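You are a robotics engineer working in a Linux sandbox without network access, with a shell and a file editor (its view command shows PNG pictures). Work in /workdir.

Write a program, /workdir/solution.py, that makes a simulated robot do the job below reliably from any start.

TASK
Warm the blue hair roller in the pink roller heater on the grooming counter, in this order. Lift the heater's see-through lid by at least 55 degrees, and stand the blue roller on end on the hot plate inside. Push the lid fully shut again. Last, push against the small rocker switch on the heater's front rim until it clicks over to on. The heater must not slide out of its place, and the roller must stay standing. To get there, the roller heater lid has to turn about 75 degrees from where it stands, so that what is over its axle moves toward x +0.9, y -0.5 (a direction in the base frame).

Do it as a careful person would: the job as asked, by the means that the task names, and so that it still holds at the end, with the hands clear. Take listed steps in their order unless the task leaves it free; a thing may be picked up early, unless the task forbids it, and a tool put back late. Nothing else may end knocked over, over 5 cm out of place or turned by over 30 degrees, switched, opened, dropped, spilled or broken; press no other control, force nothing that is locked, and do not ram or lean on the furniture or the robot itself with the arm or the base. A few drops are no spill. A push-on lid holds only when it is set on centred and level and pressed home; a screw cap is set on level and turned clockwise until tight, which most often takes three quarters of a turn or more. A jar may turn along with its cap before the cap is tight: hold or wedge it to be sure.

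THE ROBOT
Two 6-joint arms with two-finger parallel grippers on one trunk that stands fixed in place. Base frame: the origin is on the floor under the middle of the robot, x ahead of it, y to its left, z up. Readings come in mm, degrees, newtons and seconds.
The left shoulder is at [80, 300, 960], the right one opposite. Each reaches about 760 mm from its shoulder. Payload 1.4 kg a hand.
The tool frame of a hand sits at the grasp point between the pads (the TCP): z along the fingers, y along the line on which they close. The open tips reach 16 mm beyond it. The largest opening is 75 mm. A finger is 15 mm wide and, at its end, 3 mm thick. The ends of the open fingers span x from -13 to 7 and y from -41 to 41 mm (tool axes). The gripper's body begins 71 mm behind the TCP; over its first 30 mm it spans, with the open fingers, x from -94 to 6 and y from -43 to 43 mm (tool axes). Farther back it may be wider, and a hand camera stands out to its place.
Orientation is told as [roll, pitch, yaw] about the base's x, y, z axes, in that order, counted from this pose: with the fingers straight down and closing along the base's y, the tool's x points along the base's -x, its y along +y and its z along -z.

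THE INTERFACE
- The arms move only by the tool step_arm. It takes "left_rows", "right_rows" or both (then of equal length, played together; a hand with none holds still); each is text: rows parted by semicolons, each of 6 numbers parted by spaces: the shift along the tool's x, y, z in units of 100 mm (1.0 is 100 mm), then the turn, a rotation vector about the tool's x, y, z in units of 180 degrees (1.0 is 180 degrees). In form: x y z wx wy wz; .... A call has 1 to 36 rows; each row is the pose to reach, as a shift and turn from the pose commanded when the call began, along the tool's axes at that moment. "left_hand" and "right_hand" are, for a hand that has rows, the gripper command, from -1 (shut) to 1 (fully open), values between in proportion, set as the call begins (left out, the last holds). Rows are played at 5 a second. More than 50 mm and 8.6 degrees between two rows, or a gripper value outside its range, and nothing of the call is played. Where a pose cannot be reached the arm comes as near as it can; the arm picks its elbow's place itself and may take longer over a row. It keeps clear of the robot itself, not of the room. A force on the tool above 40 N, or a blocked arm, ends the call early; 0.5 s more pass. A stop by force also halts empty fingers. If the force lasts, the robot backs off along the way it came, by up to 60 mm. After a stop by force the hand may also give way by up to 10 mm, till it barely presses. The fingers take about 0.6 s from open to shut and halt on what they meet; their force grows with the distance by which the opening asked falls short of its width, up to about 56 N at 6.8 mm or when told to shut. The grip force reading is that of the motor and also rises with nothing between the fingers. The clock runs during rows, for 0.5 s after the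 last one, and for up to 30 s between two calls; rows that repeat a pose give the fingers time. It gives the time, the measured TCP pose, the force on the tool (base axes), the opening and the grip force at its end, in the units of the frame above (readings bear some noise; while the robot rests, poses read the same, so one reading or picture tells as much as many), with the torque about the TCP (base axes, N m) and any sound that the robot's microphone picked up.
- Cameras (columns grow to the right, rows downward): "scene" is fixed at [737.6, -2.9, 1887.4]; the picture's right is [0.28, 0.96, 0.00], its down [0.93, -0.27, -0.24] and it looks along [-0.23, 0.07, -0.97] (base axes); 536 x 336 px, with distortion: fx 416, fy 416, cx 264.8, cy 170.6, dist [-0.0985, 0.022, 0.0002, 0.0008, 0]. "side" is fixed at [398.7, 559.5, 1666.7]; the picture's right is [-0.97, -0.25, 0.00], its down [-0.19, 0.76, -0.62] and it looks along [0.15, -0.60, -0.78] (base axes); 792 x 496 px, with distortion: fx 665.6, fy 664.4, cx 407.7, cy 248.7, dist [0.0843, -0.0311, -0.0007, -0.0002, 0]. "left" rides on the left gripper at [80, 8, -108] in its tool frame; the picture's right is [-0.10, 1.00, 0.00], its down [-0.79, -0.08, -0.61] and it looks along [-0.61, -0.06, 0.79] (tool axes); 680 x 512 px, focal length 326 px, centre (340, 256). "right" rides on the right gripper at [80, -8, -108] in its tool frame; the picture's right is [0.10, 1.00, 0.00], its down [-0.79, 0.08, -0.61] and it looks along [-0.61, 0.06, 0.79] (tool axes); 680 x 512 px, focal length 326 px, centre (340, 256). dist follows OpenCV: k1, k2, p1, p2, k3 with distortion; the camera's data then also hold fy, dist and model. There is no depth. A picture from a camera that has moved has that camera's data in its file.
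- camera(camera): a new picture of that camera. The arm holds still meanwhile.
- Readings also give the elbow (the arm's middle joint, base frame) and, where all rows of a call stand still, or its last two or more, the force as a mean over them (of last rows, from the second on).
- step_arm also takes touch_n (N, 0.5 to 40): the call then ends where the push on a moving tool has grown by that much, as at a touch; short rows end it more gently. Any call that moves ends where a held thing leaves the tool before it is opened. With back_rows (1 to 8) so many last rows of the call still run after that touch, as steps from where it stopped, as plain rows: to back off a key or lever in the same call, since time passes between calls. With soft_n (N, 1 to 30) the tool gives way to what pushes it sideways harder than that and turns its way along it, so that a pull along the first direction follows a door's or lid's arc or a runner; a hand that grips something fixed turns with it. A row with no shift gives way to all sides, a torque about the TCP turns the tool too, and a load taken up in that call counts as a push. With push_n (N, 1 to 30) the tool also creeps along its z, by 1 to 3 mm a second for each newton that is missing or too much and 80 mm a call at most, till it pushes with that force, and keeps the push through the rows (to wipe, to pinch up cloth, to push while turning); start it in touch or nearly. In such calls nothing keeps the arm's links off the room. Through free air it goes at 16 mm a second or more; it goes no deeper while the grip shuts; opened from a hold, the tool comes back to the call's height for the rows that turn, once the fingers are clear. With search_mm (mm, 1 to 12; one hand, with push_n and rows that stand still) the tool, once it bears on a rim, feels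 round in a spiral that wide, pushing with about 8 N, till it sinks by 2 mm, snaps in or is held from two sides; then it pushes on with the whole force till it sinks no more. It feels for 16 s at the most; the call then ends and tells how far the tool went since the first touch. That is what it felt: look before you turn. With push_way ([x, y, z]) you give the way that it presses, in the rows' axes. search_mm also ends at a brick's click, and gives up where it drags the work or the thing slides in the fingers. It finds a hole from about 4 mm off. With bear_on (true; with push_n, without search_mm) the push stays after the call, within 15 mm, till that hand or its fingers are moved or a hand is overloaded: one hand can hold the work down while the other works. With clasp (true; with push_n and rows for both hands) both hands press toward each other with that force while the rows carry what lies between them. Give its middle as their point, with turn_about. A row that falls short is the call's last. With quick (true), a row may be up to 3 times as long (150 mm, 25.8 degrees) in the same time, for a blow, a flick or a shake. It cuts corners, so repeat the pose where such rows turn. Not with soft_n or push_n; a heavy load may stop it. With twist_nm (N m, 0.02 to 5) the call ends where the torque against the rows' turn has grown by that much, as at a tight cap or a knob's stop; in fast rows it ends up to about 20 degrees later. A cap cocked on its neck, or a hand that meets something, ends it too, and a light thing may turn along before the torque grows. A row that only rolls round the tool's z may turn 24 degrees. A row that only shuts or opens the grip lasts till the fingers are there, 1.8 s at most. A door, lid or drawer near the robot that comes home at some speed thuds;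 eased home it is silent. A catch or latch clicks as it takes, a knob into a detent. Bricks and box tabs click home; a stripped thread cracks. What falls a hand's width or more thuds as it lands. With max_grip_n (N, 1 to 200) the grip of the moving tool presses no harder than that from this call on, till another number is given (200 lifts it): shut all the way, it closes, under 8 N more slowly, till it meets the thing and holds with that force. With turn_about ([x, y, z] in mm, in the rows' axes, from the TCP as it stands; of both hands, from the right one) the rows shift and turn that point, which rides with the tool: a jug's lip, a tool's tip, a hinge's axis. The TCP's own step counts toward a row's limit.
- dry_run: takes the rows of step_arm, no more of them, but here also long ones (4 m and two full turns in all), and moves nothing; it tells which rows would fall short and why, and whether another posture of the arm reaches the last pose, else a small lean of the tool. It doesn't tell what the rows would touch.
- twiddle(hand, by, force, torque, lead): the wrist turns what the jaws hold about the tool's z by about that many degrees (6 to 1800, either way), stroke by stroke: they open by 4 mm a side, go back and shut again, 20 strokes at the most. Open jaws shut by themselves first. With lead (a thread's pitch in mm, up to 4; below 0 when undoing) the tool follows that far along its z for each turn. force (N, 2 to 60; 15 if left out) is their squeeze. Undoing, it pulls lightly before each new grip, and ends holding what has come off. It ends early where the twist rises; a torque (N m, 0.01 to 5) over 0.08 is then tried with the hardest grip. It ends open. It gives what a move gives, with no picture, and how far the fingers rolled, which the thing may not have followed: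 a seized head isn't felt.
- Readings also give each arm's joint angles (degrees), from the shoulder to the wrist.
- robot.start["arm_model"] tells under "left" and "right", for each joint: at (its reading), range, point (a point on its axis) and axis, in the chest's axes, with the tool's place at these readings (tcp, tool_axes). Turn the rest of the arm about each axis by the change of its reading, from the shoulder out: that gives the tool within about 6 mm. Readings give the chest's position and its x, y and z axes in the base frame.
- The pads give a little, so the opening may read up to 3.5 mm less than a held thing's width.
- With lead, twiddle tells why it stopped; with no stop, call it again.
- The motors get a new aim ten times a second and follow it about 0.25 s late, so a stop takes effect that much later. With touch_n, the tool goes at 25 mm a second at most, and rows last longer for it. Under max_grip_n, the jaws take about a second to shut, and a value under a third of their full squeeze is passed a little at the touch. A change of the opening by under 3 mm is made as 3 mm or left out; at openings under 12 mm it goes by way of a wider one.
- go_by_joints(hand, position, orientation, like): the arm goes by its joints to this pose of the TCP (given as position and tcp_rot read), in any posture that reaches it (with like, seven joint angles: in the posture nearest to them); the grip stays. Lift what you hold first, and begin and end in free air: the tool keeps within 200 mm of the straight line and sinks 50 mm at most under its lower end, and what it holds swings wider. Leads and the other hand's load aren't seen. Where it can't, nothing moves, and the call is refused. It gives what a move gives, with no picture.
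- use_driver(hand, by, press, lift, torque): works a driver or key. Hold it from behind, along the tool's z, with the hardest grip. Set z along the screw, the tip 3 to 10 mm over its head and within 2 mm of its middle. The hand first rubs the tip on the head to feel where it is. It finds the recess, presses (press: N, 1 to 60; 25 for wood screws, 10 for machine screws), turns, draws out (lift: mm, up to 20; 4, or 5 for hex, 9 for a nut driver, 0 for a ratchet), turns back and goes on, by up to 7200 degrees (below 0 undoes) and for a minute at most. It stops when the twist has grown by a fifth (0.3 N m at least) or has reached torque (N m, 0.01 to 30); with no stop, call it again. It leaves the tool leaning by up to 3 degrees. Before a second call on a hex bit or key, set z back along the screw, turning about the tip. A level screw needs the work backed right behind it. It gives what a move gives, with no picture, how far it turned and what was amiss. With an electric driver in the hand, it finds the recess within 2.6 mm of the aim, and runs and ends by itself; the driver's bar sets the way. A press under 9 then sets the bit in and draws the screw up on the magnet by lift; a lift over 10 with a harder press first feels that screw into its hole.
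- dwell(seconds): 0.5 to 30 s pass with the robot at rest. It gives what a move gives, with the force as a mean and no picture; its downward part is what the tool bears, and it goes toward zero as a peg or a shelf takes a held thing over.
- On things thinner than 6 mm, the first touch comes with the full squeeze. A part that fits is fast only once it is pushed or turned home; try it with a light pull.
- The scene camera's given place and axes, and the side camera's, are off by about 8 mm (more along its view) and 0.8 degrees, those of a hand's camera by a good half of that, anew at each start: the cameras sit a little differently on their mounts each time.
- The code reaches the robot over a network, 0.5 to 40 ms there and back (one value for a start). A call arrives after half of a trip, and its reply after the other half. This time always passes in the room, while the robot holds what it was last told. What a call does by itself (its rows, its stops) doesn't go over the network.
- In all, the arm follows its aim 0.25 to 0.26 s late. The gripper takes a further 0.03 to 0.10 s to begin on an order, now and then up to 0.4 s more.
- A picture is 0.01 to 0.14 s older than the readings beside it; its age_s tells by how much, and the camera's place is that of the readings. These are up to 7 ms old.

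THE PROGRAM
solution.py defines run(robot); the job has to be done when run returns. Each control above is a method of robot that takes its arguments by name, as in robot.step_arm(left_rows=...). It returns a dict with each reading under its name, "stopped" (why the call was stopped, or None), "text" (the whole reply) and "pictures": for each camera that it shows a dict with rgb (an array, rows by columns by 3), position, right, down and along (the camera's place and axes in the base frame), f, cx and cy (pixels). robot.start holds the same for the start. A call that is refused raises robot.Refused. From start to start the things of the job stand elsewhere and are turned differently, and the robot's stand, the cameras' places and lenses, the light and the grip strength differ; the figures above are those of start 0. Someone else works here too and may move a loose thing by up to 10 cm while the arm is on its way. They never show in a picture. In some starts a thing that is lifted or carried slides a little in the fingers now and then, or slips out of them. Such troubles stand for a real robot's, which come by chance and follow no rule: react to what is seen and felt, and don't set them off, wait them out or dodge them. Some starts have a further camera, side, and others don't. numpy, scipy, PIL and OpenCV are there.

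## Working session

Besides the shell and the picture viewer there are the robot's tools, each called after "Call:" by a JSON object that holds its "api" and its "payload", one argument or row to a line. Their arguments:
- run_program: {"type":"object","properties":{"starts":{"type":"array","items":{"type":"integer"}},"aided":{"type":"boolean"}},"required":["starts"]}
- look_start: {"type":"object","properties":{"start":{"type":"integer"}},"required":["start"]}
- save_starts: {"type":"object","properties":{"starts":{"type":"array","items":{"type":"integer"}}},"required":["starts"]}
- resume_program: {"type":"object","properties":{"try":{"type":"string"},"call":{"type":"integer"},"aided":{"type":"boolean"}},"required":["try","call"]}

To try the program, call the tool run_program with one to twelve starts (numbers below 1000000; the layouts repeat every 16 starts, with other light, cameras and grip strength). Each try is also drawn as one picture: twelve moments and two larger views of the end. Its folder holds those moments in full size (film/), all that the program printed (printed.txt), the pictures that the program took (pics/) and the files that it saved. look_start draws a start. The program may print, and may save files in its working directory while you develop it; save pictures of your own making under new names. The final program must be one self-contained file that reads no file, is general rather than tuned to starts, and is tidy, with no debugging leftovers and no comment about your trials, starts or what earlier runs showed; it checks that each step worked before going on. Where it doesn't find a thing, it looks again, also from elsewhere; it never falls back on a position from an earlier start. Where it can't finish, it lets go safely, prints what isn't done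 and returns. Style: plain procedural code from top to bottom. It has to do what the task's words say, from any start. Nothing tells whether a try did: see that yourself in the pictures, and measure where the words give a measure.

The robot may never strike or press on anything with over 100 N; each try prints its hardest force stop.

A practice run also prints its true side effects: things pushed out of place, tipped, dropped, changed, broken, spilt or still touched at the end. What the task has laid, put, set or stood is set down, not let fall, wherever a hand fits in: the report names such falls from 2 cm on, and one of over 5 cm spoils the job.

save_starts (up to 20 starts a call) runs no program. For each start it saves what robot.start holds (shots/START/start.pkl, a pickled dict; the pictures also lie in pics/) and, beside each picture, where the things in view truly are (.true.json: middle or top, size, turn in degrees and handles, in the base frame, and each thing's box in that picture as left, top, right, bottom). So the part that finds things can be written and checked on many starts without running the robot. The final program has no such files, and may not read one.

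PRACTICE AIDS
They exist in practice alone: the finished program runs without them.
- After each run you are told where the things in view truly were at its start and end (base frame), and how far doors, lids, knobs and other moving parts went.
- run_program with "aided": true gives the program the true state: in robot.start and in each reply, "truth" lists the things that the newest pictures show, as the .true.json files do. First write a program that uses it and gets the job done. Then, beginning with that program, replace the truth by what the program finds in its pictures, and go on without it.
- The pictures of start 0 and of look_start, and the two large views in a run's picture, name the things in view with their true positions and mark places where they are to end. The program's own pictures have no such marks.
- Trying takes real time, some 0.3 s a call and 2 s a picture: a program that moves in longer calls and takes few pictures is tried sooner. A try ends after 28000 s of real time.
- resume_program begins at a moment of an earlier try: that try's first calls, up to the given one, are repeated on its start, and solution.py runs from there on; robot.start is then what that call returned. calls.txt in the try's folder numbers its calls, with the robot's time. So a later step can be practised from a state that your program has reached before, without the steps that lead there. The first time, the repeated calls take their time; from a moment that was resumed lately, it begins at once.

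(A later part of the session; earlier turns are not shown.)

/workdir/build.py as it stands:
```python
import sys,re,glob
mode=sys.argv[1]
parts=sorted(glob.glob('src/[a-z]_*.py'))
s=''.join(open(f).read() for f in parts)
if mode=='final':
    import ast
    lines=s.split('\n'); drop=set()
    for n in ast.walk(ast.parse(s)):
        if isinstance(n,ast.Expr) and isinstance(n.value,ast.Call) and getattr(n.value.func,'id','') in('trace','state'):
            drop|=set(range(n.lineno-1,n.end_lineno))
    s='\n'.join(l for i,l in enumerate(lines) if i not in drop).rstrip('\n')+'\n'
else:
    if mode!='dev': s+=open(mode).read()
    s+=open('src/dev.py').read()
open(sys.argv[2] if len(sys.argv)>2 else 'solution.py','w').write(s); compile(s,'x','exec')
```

```bash
cd /workdir && cat src/c_arm.py
```

```text
# ---------------------------------------------------------------- arms

def take_reply(job, reply):
    for name, hand in job["hands"].items():
        hand["read"] = pose(reply[name + "_position"],
                            turn("xyz", reply[name + "_tcp_rot"]) @ FINGERS_DOWN)
        hand["opening"] = reply[name + "_width"]
    job["clicked"] = "click" in reply["text"]
    return reply


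def arm_sizes(model, chest):
    """Link lengths and offsets of an arm from the robot's model of it."""
    joints, axes = np.array(model["point"]), np.array(model["tool_axes"])
    tcp = np.array(model["tcp"])
    return {"foot": joints[0, :2] + chest[:2], "shoulder_z": joints[1, 2] + chest[2],
            "shoulder_out": np.linalg.norm((joints[1] - joints[0])[:2]),
            "upper": np.linalg.norm(joints[3] - joints[1]),
            "fore": np.linalg.norm(joints[4] - joints[3]),
            "wrist": (joints[5] - joints[4]) @ axes[2],
            "tcp": np.array([(tcp - joints[6]) @ axes[0], 0, (tcp - joints[5]) @ axes[2]])}


def true_pose(job, hand):
    """Where the tool truly is, in the heater's frame."""
    read = np.linalg.inv(job["heater"]) @ hand["read"]
    return nudged(read, hand["error"], read[:3, 3])


def as_read(job, hand, goal):
    """What the readings will be when the tool is truly at the goal."""
    return job["heater"] @ nudged(goal, -hand["error"], goal[:3, 3])


def slack(job, hand, goal):
    """How far the goal is within the arm's reach (mm; a wrist degree counts as 3)."""
    arm, goal = hand["arm"], as_read(job, hand, goal)
    fingers, wrist = goal[:3, 2], apply(goal, -arm["tcp"])
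    out = np.append(unit(wrist[:2] - arm["foot"]), 0)
    link = unit(np.array([fingers @ out, fingers[2]]))
    span = np.array([np.linalg.norm(wrist[:2] - arm["foot"]) - arm["shoulder_out"],
                     wrist[2] - arm["shoulder_z"]]) - arm["wrist"] * link
    length = np.linalg.norm(span)
    bend = np.arccos(np.clip((length ** 2 + arm["fore"] ** 2 - arm["upper"] ** 2)
                             / (2 * length * arm["fore"]), -1, 1))
    wrist_pitch = np.degrees(np.arctan2(span[1], span[0]) - bend - np.arctan2(link[1], link[0]))
    unrolled_x = link[1] * out - link[0] * UP
    roll = np.degrees(np.arccos(np.clip(unrolled_x @ goal[:3, 0], -1, 1)))
    return min(arm["upper"] + arm["fore"] - length,
               3 * (88 - abs(wrist_pitch - 13.5)), 3 * (118 - roll))


def box_distance(box, points):
    """Signed distances of points from a box."""
    low, high = np.array(box[0]), np.array(box[1])
    beyond = np.maximum(low - points, points - high)
    return np.linalg.norm(np.maximum(beyond, 0), axis=1) + np.minimum(beyond.max(1), 0)


def clearance(job, hand, goal, opening):
    """How far the fingers, gripper and camera stay from the counter and the heater."""
    half = opening / 2
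    corners = np.array([[6, 43, -101], [7, half + 19, -44], [7, half + 7, -14], [7, half + 3, 16],
                        [-13, half + 3, 16], [-42, half + 12, -36], [-92, half + 15, -55],
                        [-94, 43, -101]])
    side = np.linspace(corners[:-1], corners[1:], 5).reshape(-1, 3)
    points = apply(goal, np.vstack([side, side * [1, -1, 1], CAMERA]))
    well = (np.subtract(WELL[0], (0, 0, 99)), np.add(WELL[1], (0, 0, 99)))
    distances = np.min([points[:, 2], box_distance(BASE, points), box_distance(PLATE, points),
                        np.maximum(box_distance(TRAY, points), -box_distance(well, points)),
                        box_distance(LID, apply(swung(HINGE, -job["lid"]), points))], axis=0)
    distances[-1] -= CAMERA_RADIUS
    return distances.min()


def steepest(job, hand, goal_at, pitches, spare=12):
    """The goal with the first of the pitches that leaves reach to spare."""
    goals = [goal_at(pitch) for pitch in pitches]
    return max(goals, key=lambda goal: min(slack(job, hand, goal), spare))


def heading_to(job, hand, point):
    """The heading, in the heater's frame, from the arm's foot to a point."""
    way = np.asarray(point)[:2] - arm_foot(job, hand)
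    return np.degrees(np.arctan2(way[1], way[0]))


def arm_foot(job, hand):
    return apply(np.linalg.inv(job["heater"]), np.append(hand["arm"]["foot"], 0))[:2]


def command(job, hand, aims, step=30.0, opening=None, rest=2, **options):
    """Leads the commanded pose through the aims (base frame) in straight lines."""
    path = [hand["aim"]]
    for end in aims:
        start = path[-1]
        distance, angle = apart(start, end)
        count = int(max(distance / step, angle / (step / 4.5))) + 1
        spin = Rotation.from_matrix(start[:3, :3].T @ end[:3, :3]).as_rotvec()
        path += [pose(start[:3, 3] + share * (end - start)[:3, 3],
                      start[:3, :3] @ Rotation.from_rotvec(share * spin).as_matrix())
                 for share in np.arange(1, count + 1) / count]
    path = path[1:] + path[-1:] * rest
    if opening is not None:
        options[hand["name"] + "_hand"] = float(np.clip(2 * opening / FULL_OPENING - 1, -1, 1))
    for first in range(0, len(path), 25):
        part = path[first:first + 25]
        rows = []
        for aim_now in part:
            change = np.linalg.inv(hand["aim"]) @ aim_now
            spin = Rotation.from_matrix(change[:3, :3]).as_rotvec()
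            rows.append(" ".join("%.5f" % v for v in np.r_[change[:3, 3] / 100, spin / np.pi]))
        reply = take_reply(job, job["robot"].step_arm(**{hand["name"] + "_rows": ";".join(rows)},
                                                      **options))
        hand["aim"] = part[-1]
        if reply["stopped"] or "out of reach" in reply["text"]:
            hand["aim"] = hand["read"]
            return False
    return True


def move(job, hand, *goals, **options):
    """Moves the tool through true goals."""
    return command(job, hand, [as_read(job, hand, goal) for goal in goals], **options)


def shift(job, hand, by, **options):
    """Shifts the commanded pose along the heater's axes."""
    return command(job, hand, [pose(job["heater"][:3, :3] @ by) @ hand["aim"]], **options)


def advance(job, hand, goal, keep=1.0, **options):
    """Moves on to a true goal from where the tool is, keeping the lead that it needs."""
    lead = keep * (hand["aim"] - hand["read"])[:3, 3]
    return command(job, hand, [pose(lead) @ as_read(job, hand, goal)], **options)


def settle(job, hand, goal, within=1.5, tries=5):
    """Takes out what the soft joints fall short of the goal."""
    for _ in range(tries):
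        short = (goal - true_pose(job, hand))[:3, 3]
        if np.linalg.norm(short) < within:
            break
        shift(job, hand, short * min(0.8, 8 / np.linalg.norm(short)), step=10, rest=1)


def pressing_way(goal):
    """The way to send a soft arm so that it presses straight down: its tip gives way
    outward as well as upward."""
    fingers = goal[:3, 2]
    return -UP - (0.1 - 0.7 * fingers[2]) * unit(fingers * [1, 1, 0])


def steer(job, hand, goal, tool_point, by):
    """Shifts the commanded pose, and brings a point of the tool back over its goal."""
    tool, sent = true_pose(job, hand), np.linalg.inv(job["heater"]) @ hand["aim"]
    drift = (apply(goal, tool_point) - apply(tool, tool_point)) * [1, 1, 0]
    spin = Rotation.from_matrix(goal[:3, :3] @ tool[:3, :3].T).as_rotvec()
    change = np.r_[by + np.clip(0.6 * drift, -4, 4), 0.5 * spin]
    return command(job, hand, [job["heater"] @ nudged(sent, change, apply(sent, tool_point))],
                   step=6, rest=0)


def set_fingers(job, hand, opening, **options):
    command(job, hand, [hand["aim"]], opening=opening, rest=4, **options)


def park(job, hand):
    """Draws the hand back, high and clear of the counter."""
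    command(job, hand, [pose(hand["home"], aim(0, 65))])


def take_picture(job, name):
    return job["robot"].camera(camera=name)["pictures"][name]


def hand_view(job, hand):
    picture = take_picture(job, hand["name"])
    return picture, colour_maps(picture)


def register(job, hand, view=None, afresh=False, lid_unknown=False):
    """Fits the hand's camera to the heater, to learn where the hand truly is."""
    picture, maps = view or hand_view(job, hand)
    tool = true_pose(job, hand)
    camera, about = tool @ hand["mount"], tool[:3, 3]
    if afresh or hand["registered"] is None:
        spread, wide, roll = np.repeat([15, 0.07], 3), np.arange(-14, 14.1), np.arange(-9, 9.1, 3)
    else:
        distance, angle = apart(hand["registered"], hand["read"])
        spread = np.repeat([2 + distance / 60 + angle / 40, 0.008 + distance / 2e4 + angle / 1e4], 3)
        wide, roll = np.arange(-6, 6.1), np.arange(-2, 2.1, 2)
    spins = np.radians(list(itertools.product(wide, wide, roll))) @ camera[:3, :3].T
    lever = camera[:3, 3] - about
    guesses = np.c_[lever - Rotation.from_rotvec(spins).apply(lever), spins]
    for lid in [job["lid"]] + [0.0 if job["lid"] > 5 else LID_WIDE_OPEN] * lid_unknown:
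        change, doubt, count, share = fit_heater(
            picture, maps, camera, about, spread,
            lambda eye: heater_outline(eye, lid, job["rocker"]), guesses)
        trace("register", hand["name"], change[:3], np.degrees(change[3:]), "doubt", doubt[:3], count, share)
        if count >= 70 and share >= 0.5:
            spin = Rotation.from_rotvec(change[3:]) * Rotation.from_rotvec(hand["error"][3:])
            hand["error"] = np.r_[hand["error"][:3] + change[:3], spin.as_rotvec()]
            hand["registered"] = hand["read"]
            return True
    return False


def begin(robot):
    job = {"robot": robot, "heater": np.eye(4), "lid": 0.0, "rocker": ROCKER_OFF, "hands": {},
           "fixed": [name for name in ("scene", "side") if name in robot.start["pictures"]]}
    chest = np.array(robot.start["chest position"])
    for name in ("left", "right"):
        job["hands"][name] = {"name": name, "error": np.zeros(6), "registered": None,
                              "arm": arm_sizes(robot.start["arm_model"][name], chest)}
    take_reply(job, robot.start)
    for name, hand in job["hands"].items():
        hand["aim"] = hand["read"]
        hand["home"] = np.append(hand["arm"]["foot"] + [350, 0], COUNTER_Z + 160)
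        hand["mount"] = fit_mount(robot.start["pictures"][name], hand["read"], hand["opening"])
    return job
```

```bash
cd /workdir && cat src/d_lid.py
```

```text
# ---------------------------------------------------------------- the heater

def find_heater(job):
    for _ in range(2):
        for name in job["fixed"]:
            heater = heater_from_afar(take_picture(job, name), job["lid"])
            if heater is not None:
                job["heater"] = heater
                for hand in job["hands"].values():
                    hand["error"], hand["registered"] = np.zeros(6), None
                return
        for hand in job["hands"].values():
            park(job, hand)
    raise Unfinished("the heater is not to be seen")


def sight_heater(job, hand, point, opening=0):
    """Takes the hand to a point before the heater, registers it there and reads the
    angles of the lid and the rocker."""
    for back in (0, 30, 60):
        spot = np.add(point, (-back, 0, back / 2))
        heading = heading_to(job, hand, spot) * (0.5 if hand["name"] == "left" else 1)
        move(job, hand, steepest(job, hand, lambda pitch: pose(spot, aim(heading, pitch)),
                                 range(48, 25, -4)), opening=opening)
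        view = hand_view(job, hand)
        if (register(job, hand, view, afresh=True, lid_unknown=True)
                and np.linalg.norm(hand["error"][:2]) < 50):
            camera = true_pose(job, hand) @ hand["mount"]
            if hand["name"] == "left":
                job["lid"] = lid_angle_seen(*view, camera)
                job["rocker"] = rocker_angle_seen(*view, camera)
            state(job, hand, "lid %.1f rocker %.0f" % (job["lid"], job["rocker"]))
            return view
        park(job, hand)
        find_heater(job)
    raise Unfinished("the hand's camera does not make out the heater")


def on_edge(job, hand, point, tool_point=LOWER_TIP):
    """The pose with the open fingers one above the other and a point of theirs at the point."""
    heading = np.clip(heading_to(job, hand, HINGE) - 12, -15, 15)
    return steepest(job, hand, lambda pitch: tool_pose(point, aim(heading, pitch, 90), tool_point),
                    range(10, -13, -2))


def flat_on(job, hand, point, tool_point):
    """The pose with the shut fingers nearly level and a point of their underside at the point."""
    heading = heading_to(job, hand, point)
    return steepest(job, hand, lambda pitch: tool_pose(point, aim(heading, pitch), tool_point),
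                    range(16, -13, -2), spare=15)


def angle_about_hinge(point):
    return np.degrees(np.arctan2(point[2] - HINGE[2], HINGE[0] - point[0]))


def lift_lid(job, hand):
    """Slips the lower fingertip under the lid's tab and takes it along the tab's arc."""
    contact = np.array([-51, 0, TAB[0][2]])
    under = apply(swung(HINGE, job["lid"]), contact - 11 * UP)
    move(job, hand, pose((-125, 0, under[2] + 65), aim(0, 28, 45)),
         on_edge(job, hand, under - (40, 0, 0)), opening=FULL_OPENING)
    register(job, hand)
    goal = on_edge(job, hand, under - (22, 0, 0))
    move(job, hand, goal, step=10)
    settle(job, hand, goal, within=2.5)
    if not register(job, hand):
        return
    goal = on_edge(job, hand, under)
    advance(job, hand, goal, step=6, rest=1)
    settle(job, hand, goal, within=2.5, tries=3)
    for _ in range(30):
        tip = apply(true_pose(job, hand), LOWER_TIP)
        angle = angle_about_hinge(tip) - angle_about_hinge(contact)
        outward = np.linalg.norm((tip - HINGE)[::2]) - np.linalg.norm(contact - HINGE)
        state(job, hand, "lift %.1f r %.1f" % (angle, outward), "scene")
        if angle > LID_WIDE_OPEN - 1 or outward > 16 or apart(hand["aim"], hand["read"])[0] > 55:
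            break
        ahead = apply(swung(HINGE, min(angle + 6, LID_WIDE_OPEN + 1)), contact)
        # Where the shoulder turns from rising to reaching, its friction lifts the tip.
        keep = 0.25 if 21 < angle < 42 else 1.0
        if not advance(job, hand, on_edge(job, hand, ahead), keep, step=10, rest=0):
            break
    job["lid"] = max(angle, 0.0)
    shift(job, hand, apply(pose(axes=turn("y", job["lid"] / 2)), (-50, 0, -8)), step=12, rest=0)
    move(job, hand, pose((-125, 0, max(true_pose(job, hand)[2, 3] - 50, 140)), aim(0, 28, 45)), rest=0)


def open_lid(job, hand):
    for _ in range(4):
        sight_heater(job, hand, FRONT_VIEW)
        if job["lid"] >= LID_OPEN_ENOUGH:
            return park(job, hand)
        lift_lid(job, hand)
    raise Unfinished("the lid does not open far enough")


def draw_lid(job, hand, depth):
    """Draws the steep lid forward with the upper finger's pad on the edge of its tab."""
    def pad_at(angle):
        edge = apply(swung(HINGE, angle), (TAB[0][0], 0, TAB[1][2]))
        return on_edge(job, hand, edge, UPPER_PAD)

    first = pad_at(job["lid"])
    move(job, hand, pose((-125, 0, first[2, 3]), aim(0, 28, 45)), pose((-60, 0, 14)) @ first,
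         opening=2 * UPPER_PAD[1])
    settle(job, hand, pose((-60, 0, 14)) @ first, within=5, tries=3)
    move(job, hand, pose(14 * UP) @ first, step=12)
    state(job, hand, "above tab", "scene")
    for angle in np.linspace(job["lid"], 45, 8):
        move(job, hand, pose(depth * pressing_way(first)) @ pad_at(angle), step=6, rest=0)
        state(job, hand, "draw %.0f" % angle, "scene")
    shift(job, hand, (-60, 0, depth + 15), step=12, rest=0)
    move(job, hand, pose((-135, 0, 175), aim(0, 28, 45)), rest=0)
    job["lid"] = 45.0


def press_lid(job, hand, depth):
    """Eases the lid down and presses it home, the fingers flat on its upper front edge."""
    def edge_at(angle):
        return flat_on(job, hand, apply(swung(HINGE, angle), (-37, -52, 111)), SHUT_TIP - (0, 0, 24))

    first, last = edge_at(job["lid"]), edge_at(0)
    move(job, hand, pose((-70, 0, 45)) @ first, pose(25 * UP) @ first, step=20)
    state(job, hand, "above edge", "scene")
    for angle in np.linspace(job["lid"], 0, 9):
        move(job, hand, edge_at(angle), step=5 if angle > 15 else 2, rest=0)
        state(job, hand, "down %.0f" % angle, "scene")
    for _ in range(4):
        shift(job, hand, depth / 4 * pressing_way(last), step=4, rest=0)
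        state(job, hand, "home", "scene")
    move(job, hand, pose(35 * UP) @ last, step=12, rest=0)
    job["lid"] = 0.0


def close_lid(job, hand):
    for attempt in range(7):
        sight_heater(job, hand, FRONT_VIEW)
        if job["lid"] < 1:
            return
        if job["lid"] > 53:
            draw_lid(job, hand, 10 + 6 * attempt)
        else:
            press_lid(job, hand, 25 + 8 * attempt)
    raise Unfinished("the lid does not stay shut")


def press_rocker(job, hand, firmer):
    """Presses the rocker's raised front end straight down with the shut fingers, harder
    and nearer to its edge step by step, until it clicks."""
    end = np.array([-69.0, ROCKER_PIVOT[1], 43.0])
    heading = heading_to(job, hand, end)
    goal = steepest(job, hand, lambda pitch: tool_pose(end, aim(heading, pitch), SHUT_TIP),
                    range(48, 30, -3))
    move(job, hand, pose((-12, 0, 14)) @ goal, step=12)
    register(job, hand)
    advance(job, hand, pose(5 * UP) @ goal, step=5, rest=1)
    pressed, height = 0, np.inf
    for _ in range(24):
        way = pressing_way(goal) if pressed else -UP
        nearer = pose((-0.7 * max(pressed - firmer, 0), 0, 0)) @ goal
        moved = steer(job, hand, nearer, SHUT_TIP, 4 * way)
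        before, height = height, apply(true_pose(job, hand), SHUT_TIP)[2]
        state(job, hand, "press %s" % np.round(apply(true_pose(job, hand), SHUT_TIP), 1), "scene")
        if job["clicked"] or not moved or height < BASE[1][2] - 1:
            break
        if pressed or (before - height < 2.5 and height < end[2] + 2):
            pressed += 1
    move(job, hand, pose((-12, 0, 30)) @ true_pose(job, hand), step=15, rest=0)


def switch_on(job, hand):
    for attempt in range(6):
        sight_heater(job, hand, ROCKER_VIEW)
        if job["rocker"] == ROCKER_ON:
            return park(job, hand)
        press_rocker(job, hand, 2 + 3 * (attempt % 3))
    raise Unfinished("the switch does not click over")
```

```bash
cd /workdir && cat src/e_roller.py && cat src/dev.py && cat sm.py sh.sh show.py
```

```text
# ---------------------------------------------------------------- the roller

def roller_from_afar(job):
    """Places of blue things of the roller's size on the counter, the likeliest first."""
    for name in job["fixed"]:
        picture = take_picture(job, name)
        camera, found = camera_pose(picture), []
        for border in blue_patches(colour_maps(picture), 40):
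            middle = (border.min(0) + border.max(0)) / 2
            place = at_height(picture, camera, middle, COUNTER_Z + ROLLER_HEIGHT / 2)[0]
            size = (np.sqrt(cv2.contourArea(cv2.convexHull(border.astype(np.float32))))
                    * np.linalg.norm(place - camera[:3, 3]) / picture["f"])
            trace("blue", name, place, size)
            if 430 < place[0] < FARTHEST_X and abs(place[1]) < 650 and 22 < size < 60:
                found.append((abs(size - 40), apply(np.linalg.inv(job["heater"]), place)))
        yield from (place for _, place in sorted(found, key=lambda entry: entry[0]))


def sight_roller(job, hand, near, view=None, axis=None):
    """The roller's middle and axis as the hand's camera sees them, or None."""
    picture, maps = view or hand_view(job, hand)
    camera = true_pose(job, hand) @ hand["mount"]
    guesses = [(UP, 3)] + [(turn("z", yaw)[0], 10) for yaw in range(0, 180, 45)]
    if axis is not None:
        guesses = [(axis, 15)]
    best, least = None, 1.5
    for border in blue_patches(maps, 300)[:4]:
        for guess, spread in guesses:
            middle, seen_axis, error = fit_roller(picture, maps, camera, border, guess, spread, True)
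            if error < least and np.linalg.norm(middle - near) < 150:
                best, least = (middle, seen_axis), error
    trace("roller", *(best or ()), least)
    return best


def best_placing(job, hand, middle, axis, leans=(0,)):
    """The best pose that stands a roller, held so in the tool's axes, on the plate; and its merit."""
    best, most = None, -np.inf
    for x, y, lean in itertools.product(range(-6, 21, 5), range(-80, 1, 10), leans):
        spot = np.array([x, y, PLATE[1][2] + ROLLER_HEIGHT / 2])
        axes = aim(heading_to(job, hand, spot), 30)
        axes = Rotation.align_vectors([UP], [axes @ axis])[0].as_matrix() @ axes @ turn("y", lean)
        goal = tool_pose(spot, axes, middle)
        reach = slack(job, hand, pose(HOVER * UP) @ goal)
        room = min(clearance(job, hand, pose(rise * UP) @ goal, RELEASE_OPENING) for rise in (0, HOVER))
        merit = (2 * min(reach - 10, 0) + 2 * min(room - 10, 0) + min(reach, 20) / 4 + min(room, 20) / 4
                 - abs(y) / 12 - abs(x - 19) / 8 - lean ** 2 / 6)
        if merit > most:
            best, most = goal, merit
            DEV["plan"] = (x, y, lean, reach, room)
    return best, most


def best_grip(job, hand, middle):
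    """The pose in which to take the standing roller so that it can be put on the plate."""
    best, most = None, -np.inf
    for pitch in range(26, 48, 3):
        axes = aim(heading_to(job, hand, middle), pitch)
        camera_drop = CAMERA_RADIUS - (axes @ (CAMERA - (0, 0, 5)))[2]
        rise = np.clip(camera_drop + 10 - ROLLER_HEIGHT / 2, 2, 18)
        goal = tool_pose(middle + rise * UP, axes, (0, 0, 5))
        merit = (best_placing(job, hand, apply(np.linalg.inv(goal), middle), axes.T @ UP)[1]
                 + 2 * min(slack(job, hand, goal) - 15, 0) - rise / 3
                 + 2 * min(clearance(job, hand, goal, FULL_OPENING) - 8, 0))
        trace("grip", pitch, rise, merit, np.array(DEV["plan"]))
        if merit > most:
            best, most = goal, merit
    return best


def holds_roller(hand):
    return 24 < hand["opening"] < 40


def pick_roller(job, hand):
    """Takes the roller; gives its middle and axis in the tool's axes, or None."""
    for place in roller_from_afar(job):
        heading = heading_to(job, hand, place)
        back = -turn("z", heading)[:, 0]
        move(job, hand, steepest(job, hand, lambda pitch: pose(
            place + 80 * back + 90 * UP, aim(heading, pitch)), range(50, 25, -5)), opening=FULL_OPENING)
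        seen = sight_roller(job, hand, place)
        if seen is not None:
            break
        park(job, hand)
    else:
        return None
    middle, axis = seen
    grip = best_grip(job, hand, middle)
    back = -unit(grip[:3, 2] * [1, 1, 0])
    for offset in (55 * back + 20 * UP, 25 * back + 4 * UP, 0 * back):
        goal = pose(offset) @ grip
        move(job, hand, goal, step=15)
        settle(job, hand, goal, within=3 if offset.any() else 2, tries=1 if offset.any() else 4)
        seen = sight_roller(job, hand, middle)
        state(job, hand, "approach")
        if seen is None or seen[1][2] < 0.9 or np.linalg.norm(seen[0] - middle) > 20:
            shift(job, hand, 50 * back + 50 * UP)
            return None
        grip, middle = pose(seen[0] - middle) @ grip, seen[0]
    settle(job, hand, grip, within=2, tries=2)
    set_fingers(job, hand, 0, max_grip_n=GRIP_FORCE)
    state(job, hand, "gripped", "right")
    tool = np.linalg.inv(true_pose(job, hand))
    shift(job, hand, 45 * UP, step=12)
    state(job, hand, "lifted")
    return held_roller(job, hand, (apply(tool, middle), tool[:3, :3] @ UP))


def held_roller(job, hand, held, view=None):
    """Looks how the roller lies in the fingers now; None if it is gone."""
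    tool = true_pose(job, hand)
    if not holds_roller(hand):
        return None
    seen = sight_roller(job, hand, apply(tool, held[0]), view, tool[:3, :3] @ held[1])
    if seen is None:
        return held
    trace("held", apply(np.linalg.inv(tool), seen[0]), tool[:3, :3].T @ seen[1])
    return apply(np.linalg.inv(tool), seen[0]), tool[:3, :3].T @ seen[1]


def place_roller(job, hand, held):
    """Carries the roller over the plate and sets it down; whether it then stands there."""
    goal = best_placing(job, hand, *held, LEANS)[0]
    hover = pose(HOVER * UP) @ goal
    here = true_pose(job, hand)
    drawn_back = pose(-40 * unit(here[:3, 2] * [1, 1, 0]) + 30 * UP) @ here
    beside = pose((-35, -165, hover[2, 3] + 25), hover[:3, :3])
    for stops in ((drawn_back, beside), (hover,)):
        move(job, hand, *stops, step=20)
        view = hand_view(job, hand)
        register(job, hand, view, afresh=len(stops) > 1)
        held = held_roller(job, hand, held, view)
        state(job, hand, "carry")
        if held is None:
            return False
    goal = best_placing(job, hand, *held, LEANS)[0]
    trace("place", np.array(DEV["plan"]))
    advance(job, hand, pose(12 * UP) @ goal, step=8)
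    for _ in range(12):
        tool = true_pose(job, hand)
        gap = apply(tool, held[0])[2] - ROLLER_HEIGHT / 2 - PLATE[1][2]
        state(job, hand, "lower %.1f" % gap, "scene")
        sideways = np.clip((goal - tool)[:3, 3] * [0.7, 0.7, 0], -3, 3)
        shift(job, hand, sideways * (gap > 5) + 5 * pressing_way(goal) * [gap < 5, gap < 5, 1], step=5, rest=0)
        if not holds_roller(hand):
            return False
        if gap < 5 and tool[2, 3] - true_pose(job, hand)[2, 3] < 1:
            break
    middle = apply(true_pose(job, hand), held[0])
    state(job, hand, "down", "right")
    set_fingers(job, hand, RELEASE_OPENING)
    state(job, hand, "released", "right")
    shift(job, hand, -40 * tool[:3, 2] + 20 * UP, step=10, rest=0)
    move(job, hand, pose(-70 * tool[:3, 2] + 40 * UP) @ tool, step=20)
    view = hand_view(job, hand)
    register(job, hand, view)
    seen = sight_roller(job, hand, middle, view)
    state(job, hand, "left standing")
    return seen is not None and seen[1][2] > 0.95


def load_roller(job, hand):
    park(job, hand)
    sight_heater(job, hand, (-130, -200, 150), FULL_OPENING)
    for _ in range(6):
        held = pick_roller(job, hand)
        placed = held is not None and place_roller(job, hand, held)
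        park(job, hand)
        if placed:
            return
    raise Unfinished("the roller does not stand on the hot plate")


def run(robot):
    job = begin(robot)
    left, right = job["hands"]["left"], job["hands"]["right"]
    try:
        find_heater(job)
        park(job, left)
        open_lid(job, left)
        load_roller(job, right)
        close_lid(job, left)
        switch_on(job, left)
    except Unfinished as trouble:
        print("Not done:", trouble)

# ---- dev only
import pickle, sys, traceback
DEV = {"log": [], "truth": {}, "job": None, "n": 0}
def trace(*a):
    f = lambda v: np.round(v, 1).tolist() if isinstance(v, np.ndarray) else (round(float(v), 2) if isinstance(v, (float, np.floating)) else v)
    print("[%d]" % DEV["n"], *[f(v) for v in a], file=open("log.txt", "a"))
def snap():
    j = DEV["job"]
    return None if j is None else pickle.loads(pickle.dumps({k: v for k, v in j.items() if k != "robot"}))
class Spy:
    def __init__(s, r):
        s.r = r; s.start = r.start; s.Refused = r.Refused; s.keep("start", {}, r.start)
    def keep(s, name, kw, rep):
        for t in rep.get("truth") or []: DEV["truth"][t["name"]] = t
        if "left_position" in rep: DEV["last"] = rep
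        DEV["log"].append((name, kw, rep, snap()))
        extra = [l for l in rep["text"].split("\n") if l.split(":")[0] not in KNOWN and "joints allow" not in l and "mean force" not in l and "stops so far" not in l]
        if extra and name not in ("start", "camera"): trace("   >>", rep["stopped"], extra)
        return rep
    def __getattr__(s, name):
        def call(**kw):
            DEV["n"] += 1
            return s.keep(name, kw, getattr(s.r, name)(**kw))
        return call
KNOWN = {"t", "chest position", "chest axes"} | {h + "_" + k for h in ("left", "right") for k in ("position", "tcp_rot", "contact_force", "ft_torque", "width", "finger_force", "joint angles", "elbow")}
def state(job, hand, tag="", peek=False):
    if peek and DEV["truth"]: job["robot"].camera(camera=peek)
    r = DEV["last"]; T = DEV["truth"]; h = hand["name"]; A = job["heater"][:3, :3].T
    tr = [T["roller heater lid"]["now"], T["roller heater switch"]["now"], T["roller heater"]["centre"], T["roller heater"]["yaw"], T["blue hair roller"]["centre"]] if T else ""
    trace(tag, "t", r["t"], "tcp", true_pose(job, hand)[:3, 3], "lag", A @ (hand["read"] - hand["aim"])[:3, 3], "F", A @ r[h + "_contact_force"], "w", hand["opening"], tr)
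_begin = begin
def begin(robot):
    DEV["job"] = _begin(robot); return DEV["job"]
_run = run
def run(robot):
    try: _run(Spy(robot))
    except Exception:
        trace(traceback.format_exc()); raise
    finally: pickle.dump(DEV["log"], open("log.pkl", "wb"))
#!/usr/bin/env python3
# one-line summaries of runs: sm.py 012
import sys,glob,re,os
for d in sorted(glob.glob('runs/%s_start*'%sys.argv[1]),key=lambda d:int(d.split('start')[1])):
    if not os.path.exists(d+'/log.txt'): print(d,'no log'); continue
    L=open(d+'/log.txt').read().split('\n'); out=[]
    for l in L:
        m=re.match(r'\[(\d+)\] (.*)',l)
        if not m:
            if l.strip(): out.append('!'+l.strip()[:70])
            continue
        n,t=m.groups()
        if t.startswith('lid '): out.append('%s:L%s%s'%(n,t.split()[1],'on' if t.split()[3]=='-12' else ''))
        elif t.startswith('register'):
            sh=float(t.split()[-1]); c=int(t.split()[-2])
            if sh<0.6 or c<80: out.append('%s:reg(%d,%.2f)'%(n,c,sh))
        elif '>>' in t: out.append('%s:%s'%(n,re.sub(r"[\[\]']|None|heard: |>>",'',t).strip()[:60]))
        elif t.startswith('gripped'): out.append('%s:grip%s'%(n,re.search(r' w (\S+)',t).group(1)))
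        elif t.startswith('roller 1.5'): out.append('%s:noroller'%n)
        elif t.startswith(('left standing','released','note')): out.append('%s:%s'%(n,t.split(' t ')[0][:60]))
    print(d[5:],' '.join(out))
#!/bin/bash
# compact log view
sed -E 's/\.0([],])/\1/g; s/, /,/g; s/-0([],])/0\1/g' runs/$1/log.txt
import sys
from logs import *
from lib import *
# usage: show.py cols width run:call[:mask] ...
ims=[]
for a in sys.argv[3:]:
    run,n,*o=a.split(':'); L=load(run); name,kw,rep,job=L[int(n)]; c=kw['camera']; p=rep['pictures'][c]
    im=bgr(p)
    if c in('left','right') and 'o' in ''.join(o):
        job=L[min(int(n)+1,len(L)-1)][3]; h=job['hands'][c]; h['read']=L[int(n)][3]['hands'][c]['read']; cam=true_pose(job,h)@h['mount']
        ol=heater_outline(cam[:3,3],job['lid'],job['rocker']); im=draw(p,cam,ol[0],ol[2])
    if 'm' in ''.join(o):
        m=colour_maps(p)
        cv2.drawContours(im,cv2.findContours(m['robot'],cv2.RETR_LIST,cv2.CHAIN_APPROX_NONE)[0],-1,(0,0,255),1)
        for b in blue_patches(m,100): cv2.drawContours(im,[b.astype(np.int32)[:,None]],-1,(0,255,255),1)
    cv2.putText(im,a,(5,im.shape[0]-8),0,.6,(255,255,255),1); ims.append(im)
mont(ims,'v/a.png',int(sys.argv[1]),int(sys.argv[2]))
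```

```bash
cd /workdir && python3 build.py dev && python3 build.py dev lib.py && cp solution.py backup_dev_014.py && ls runs
```

```text
002_start0
003_start0
003_start3
003_start4
004_start0
005_start0
005_start5
006_start1
006_start2
007_start1
007_start5
008_start1
008_start5
009_start5
010_start5
011_start0
011_start1
011_start2
011_start21
012_start3
012_start4
012_start6
012_start7
012_start8
012_start9
013_start10
013_start11
013_start12
013_start13
013_start14
013_start15
013_start16
013_start17
```

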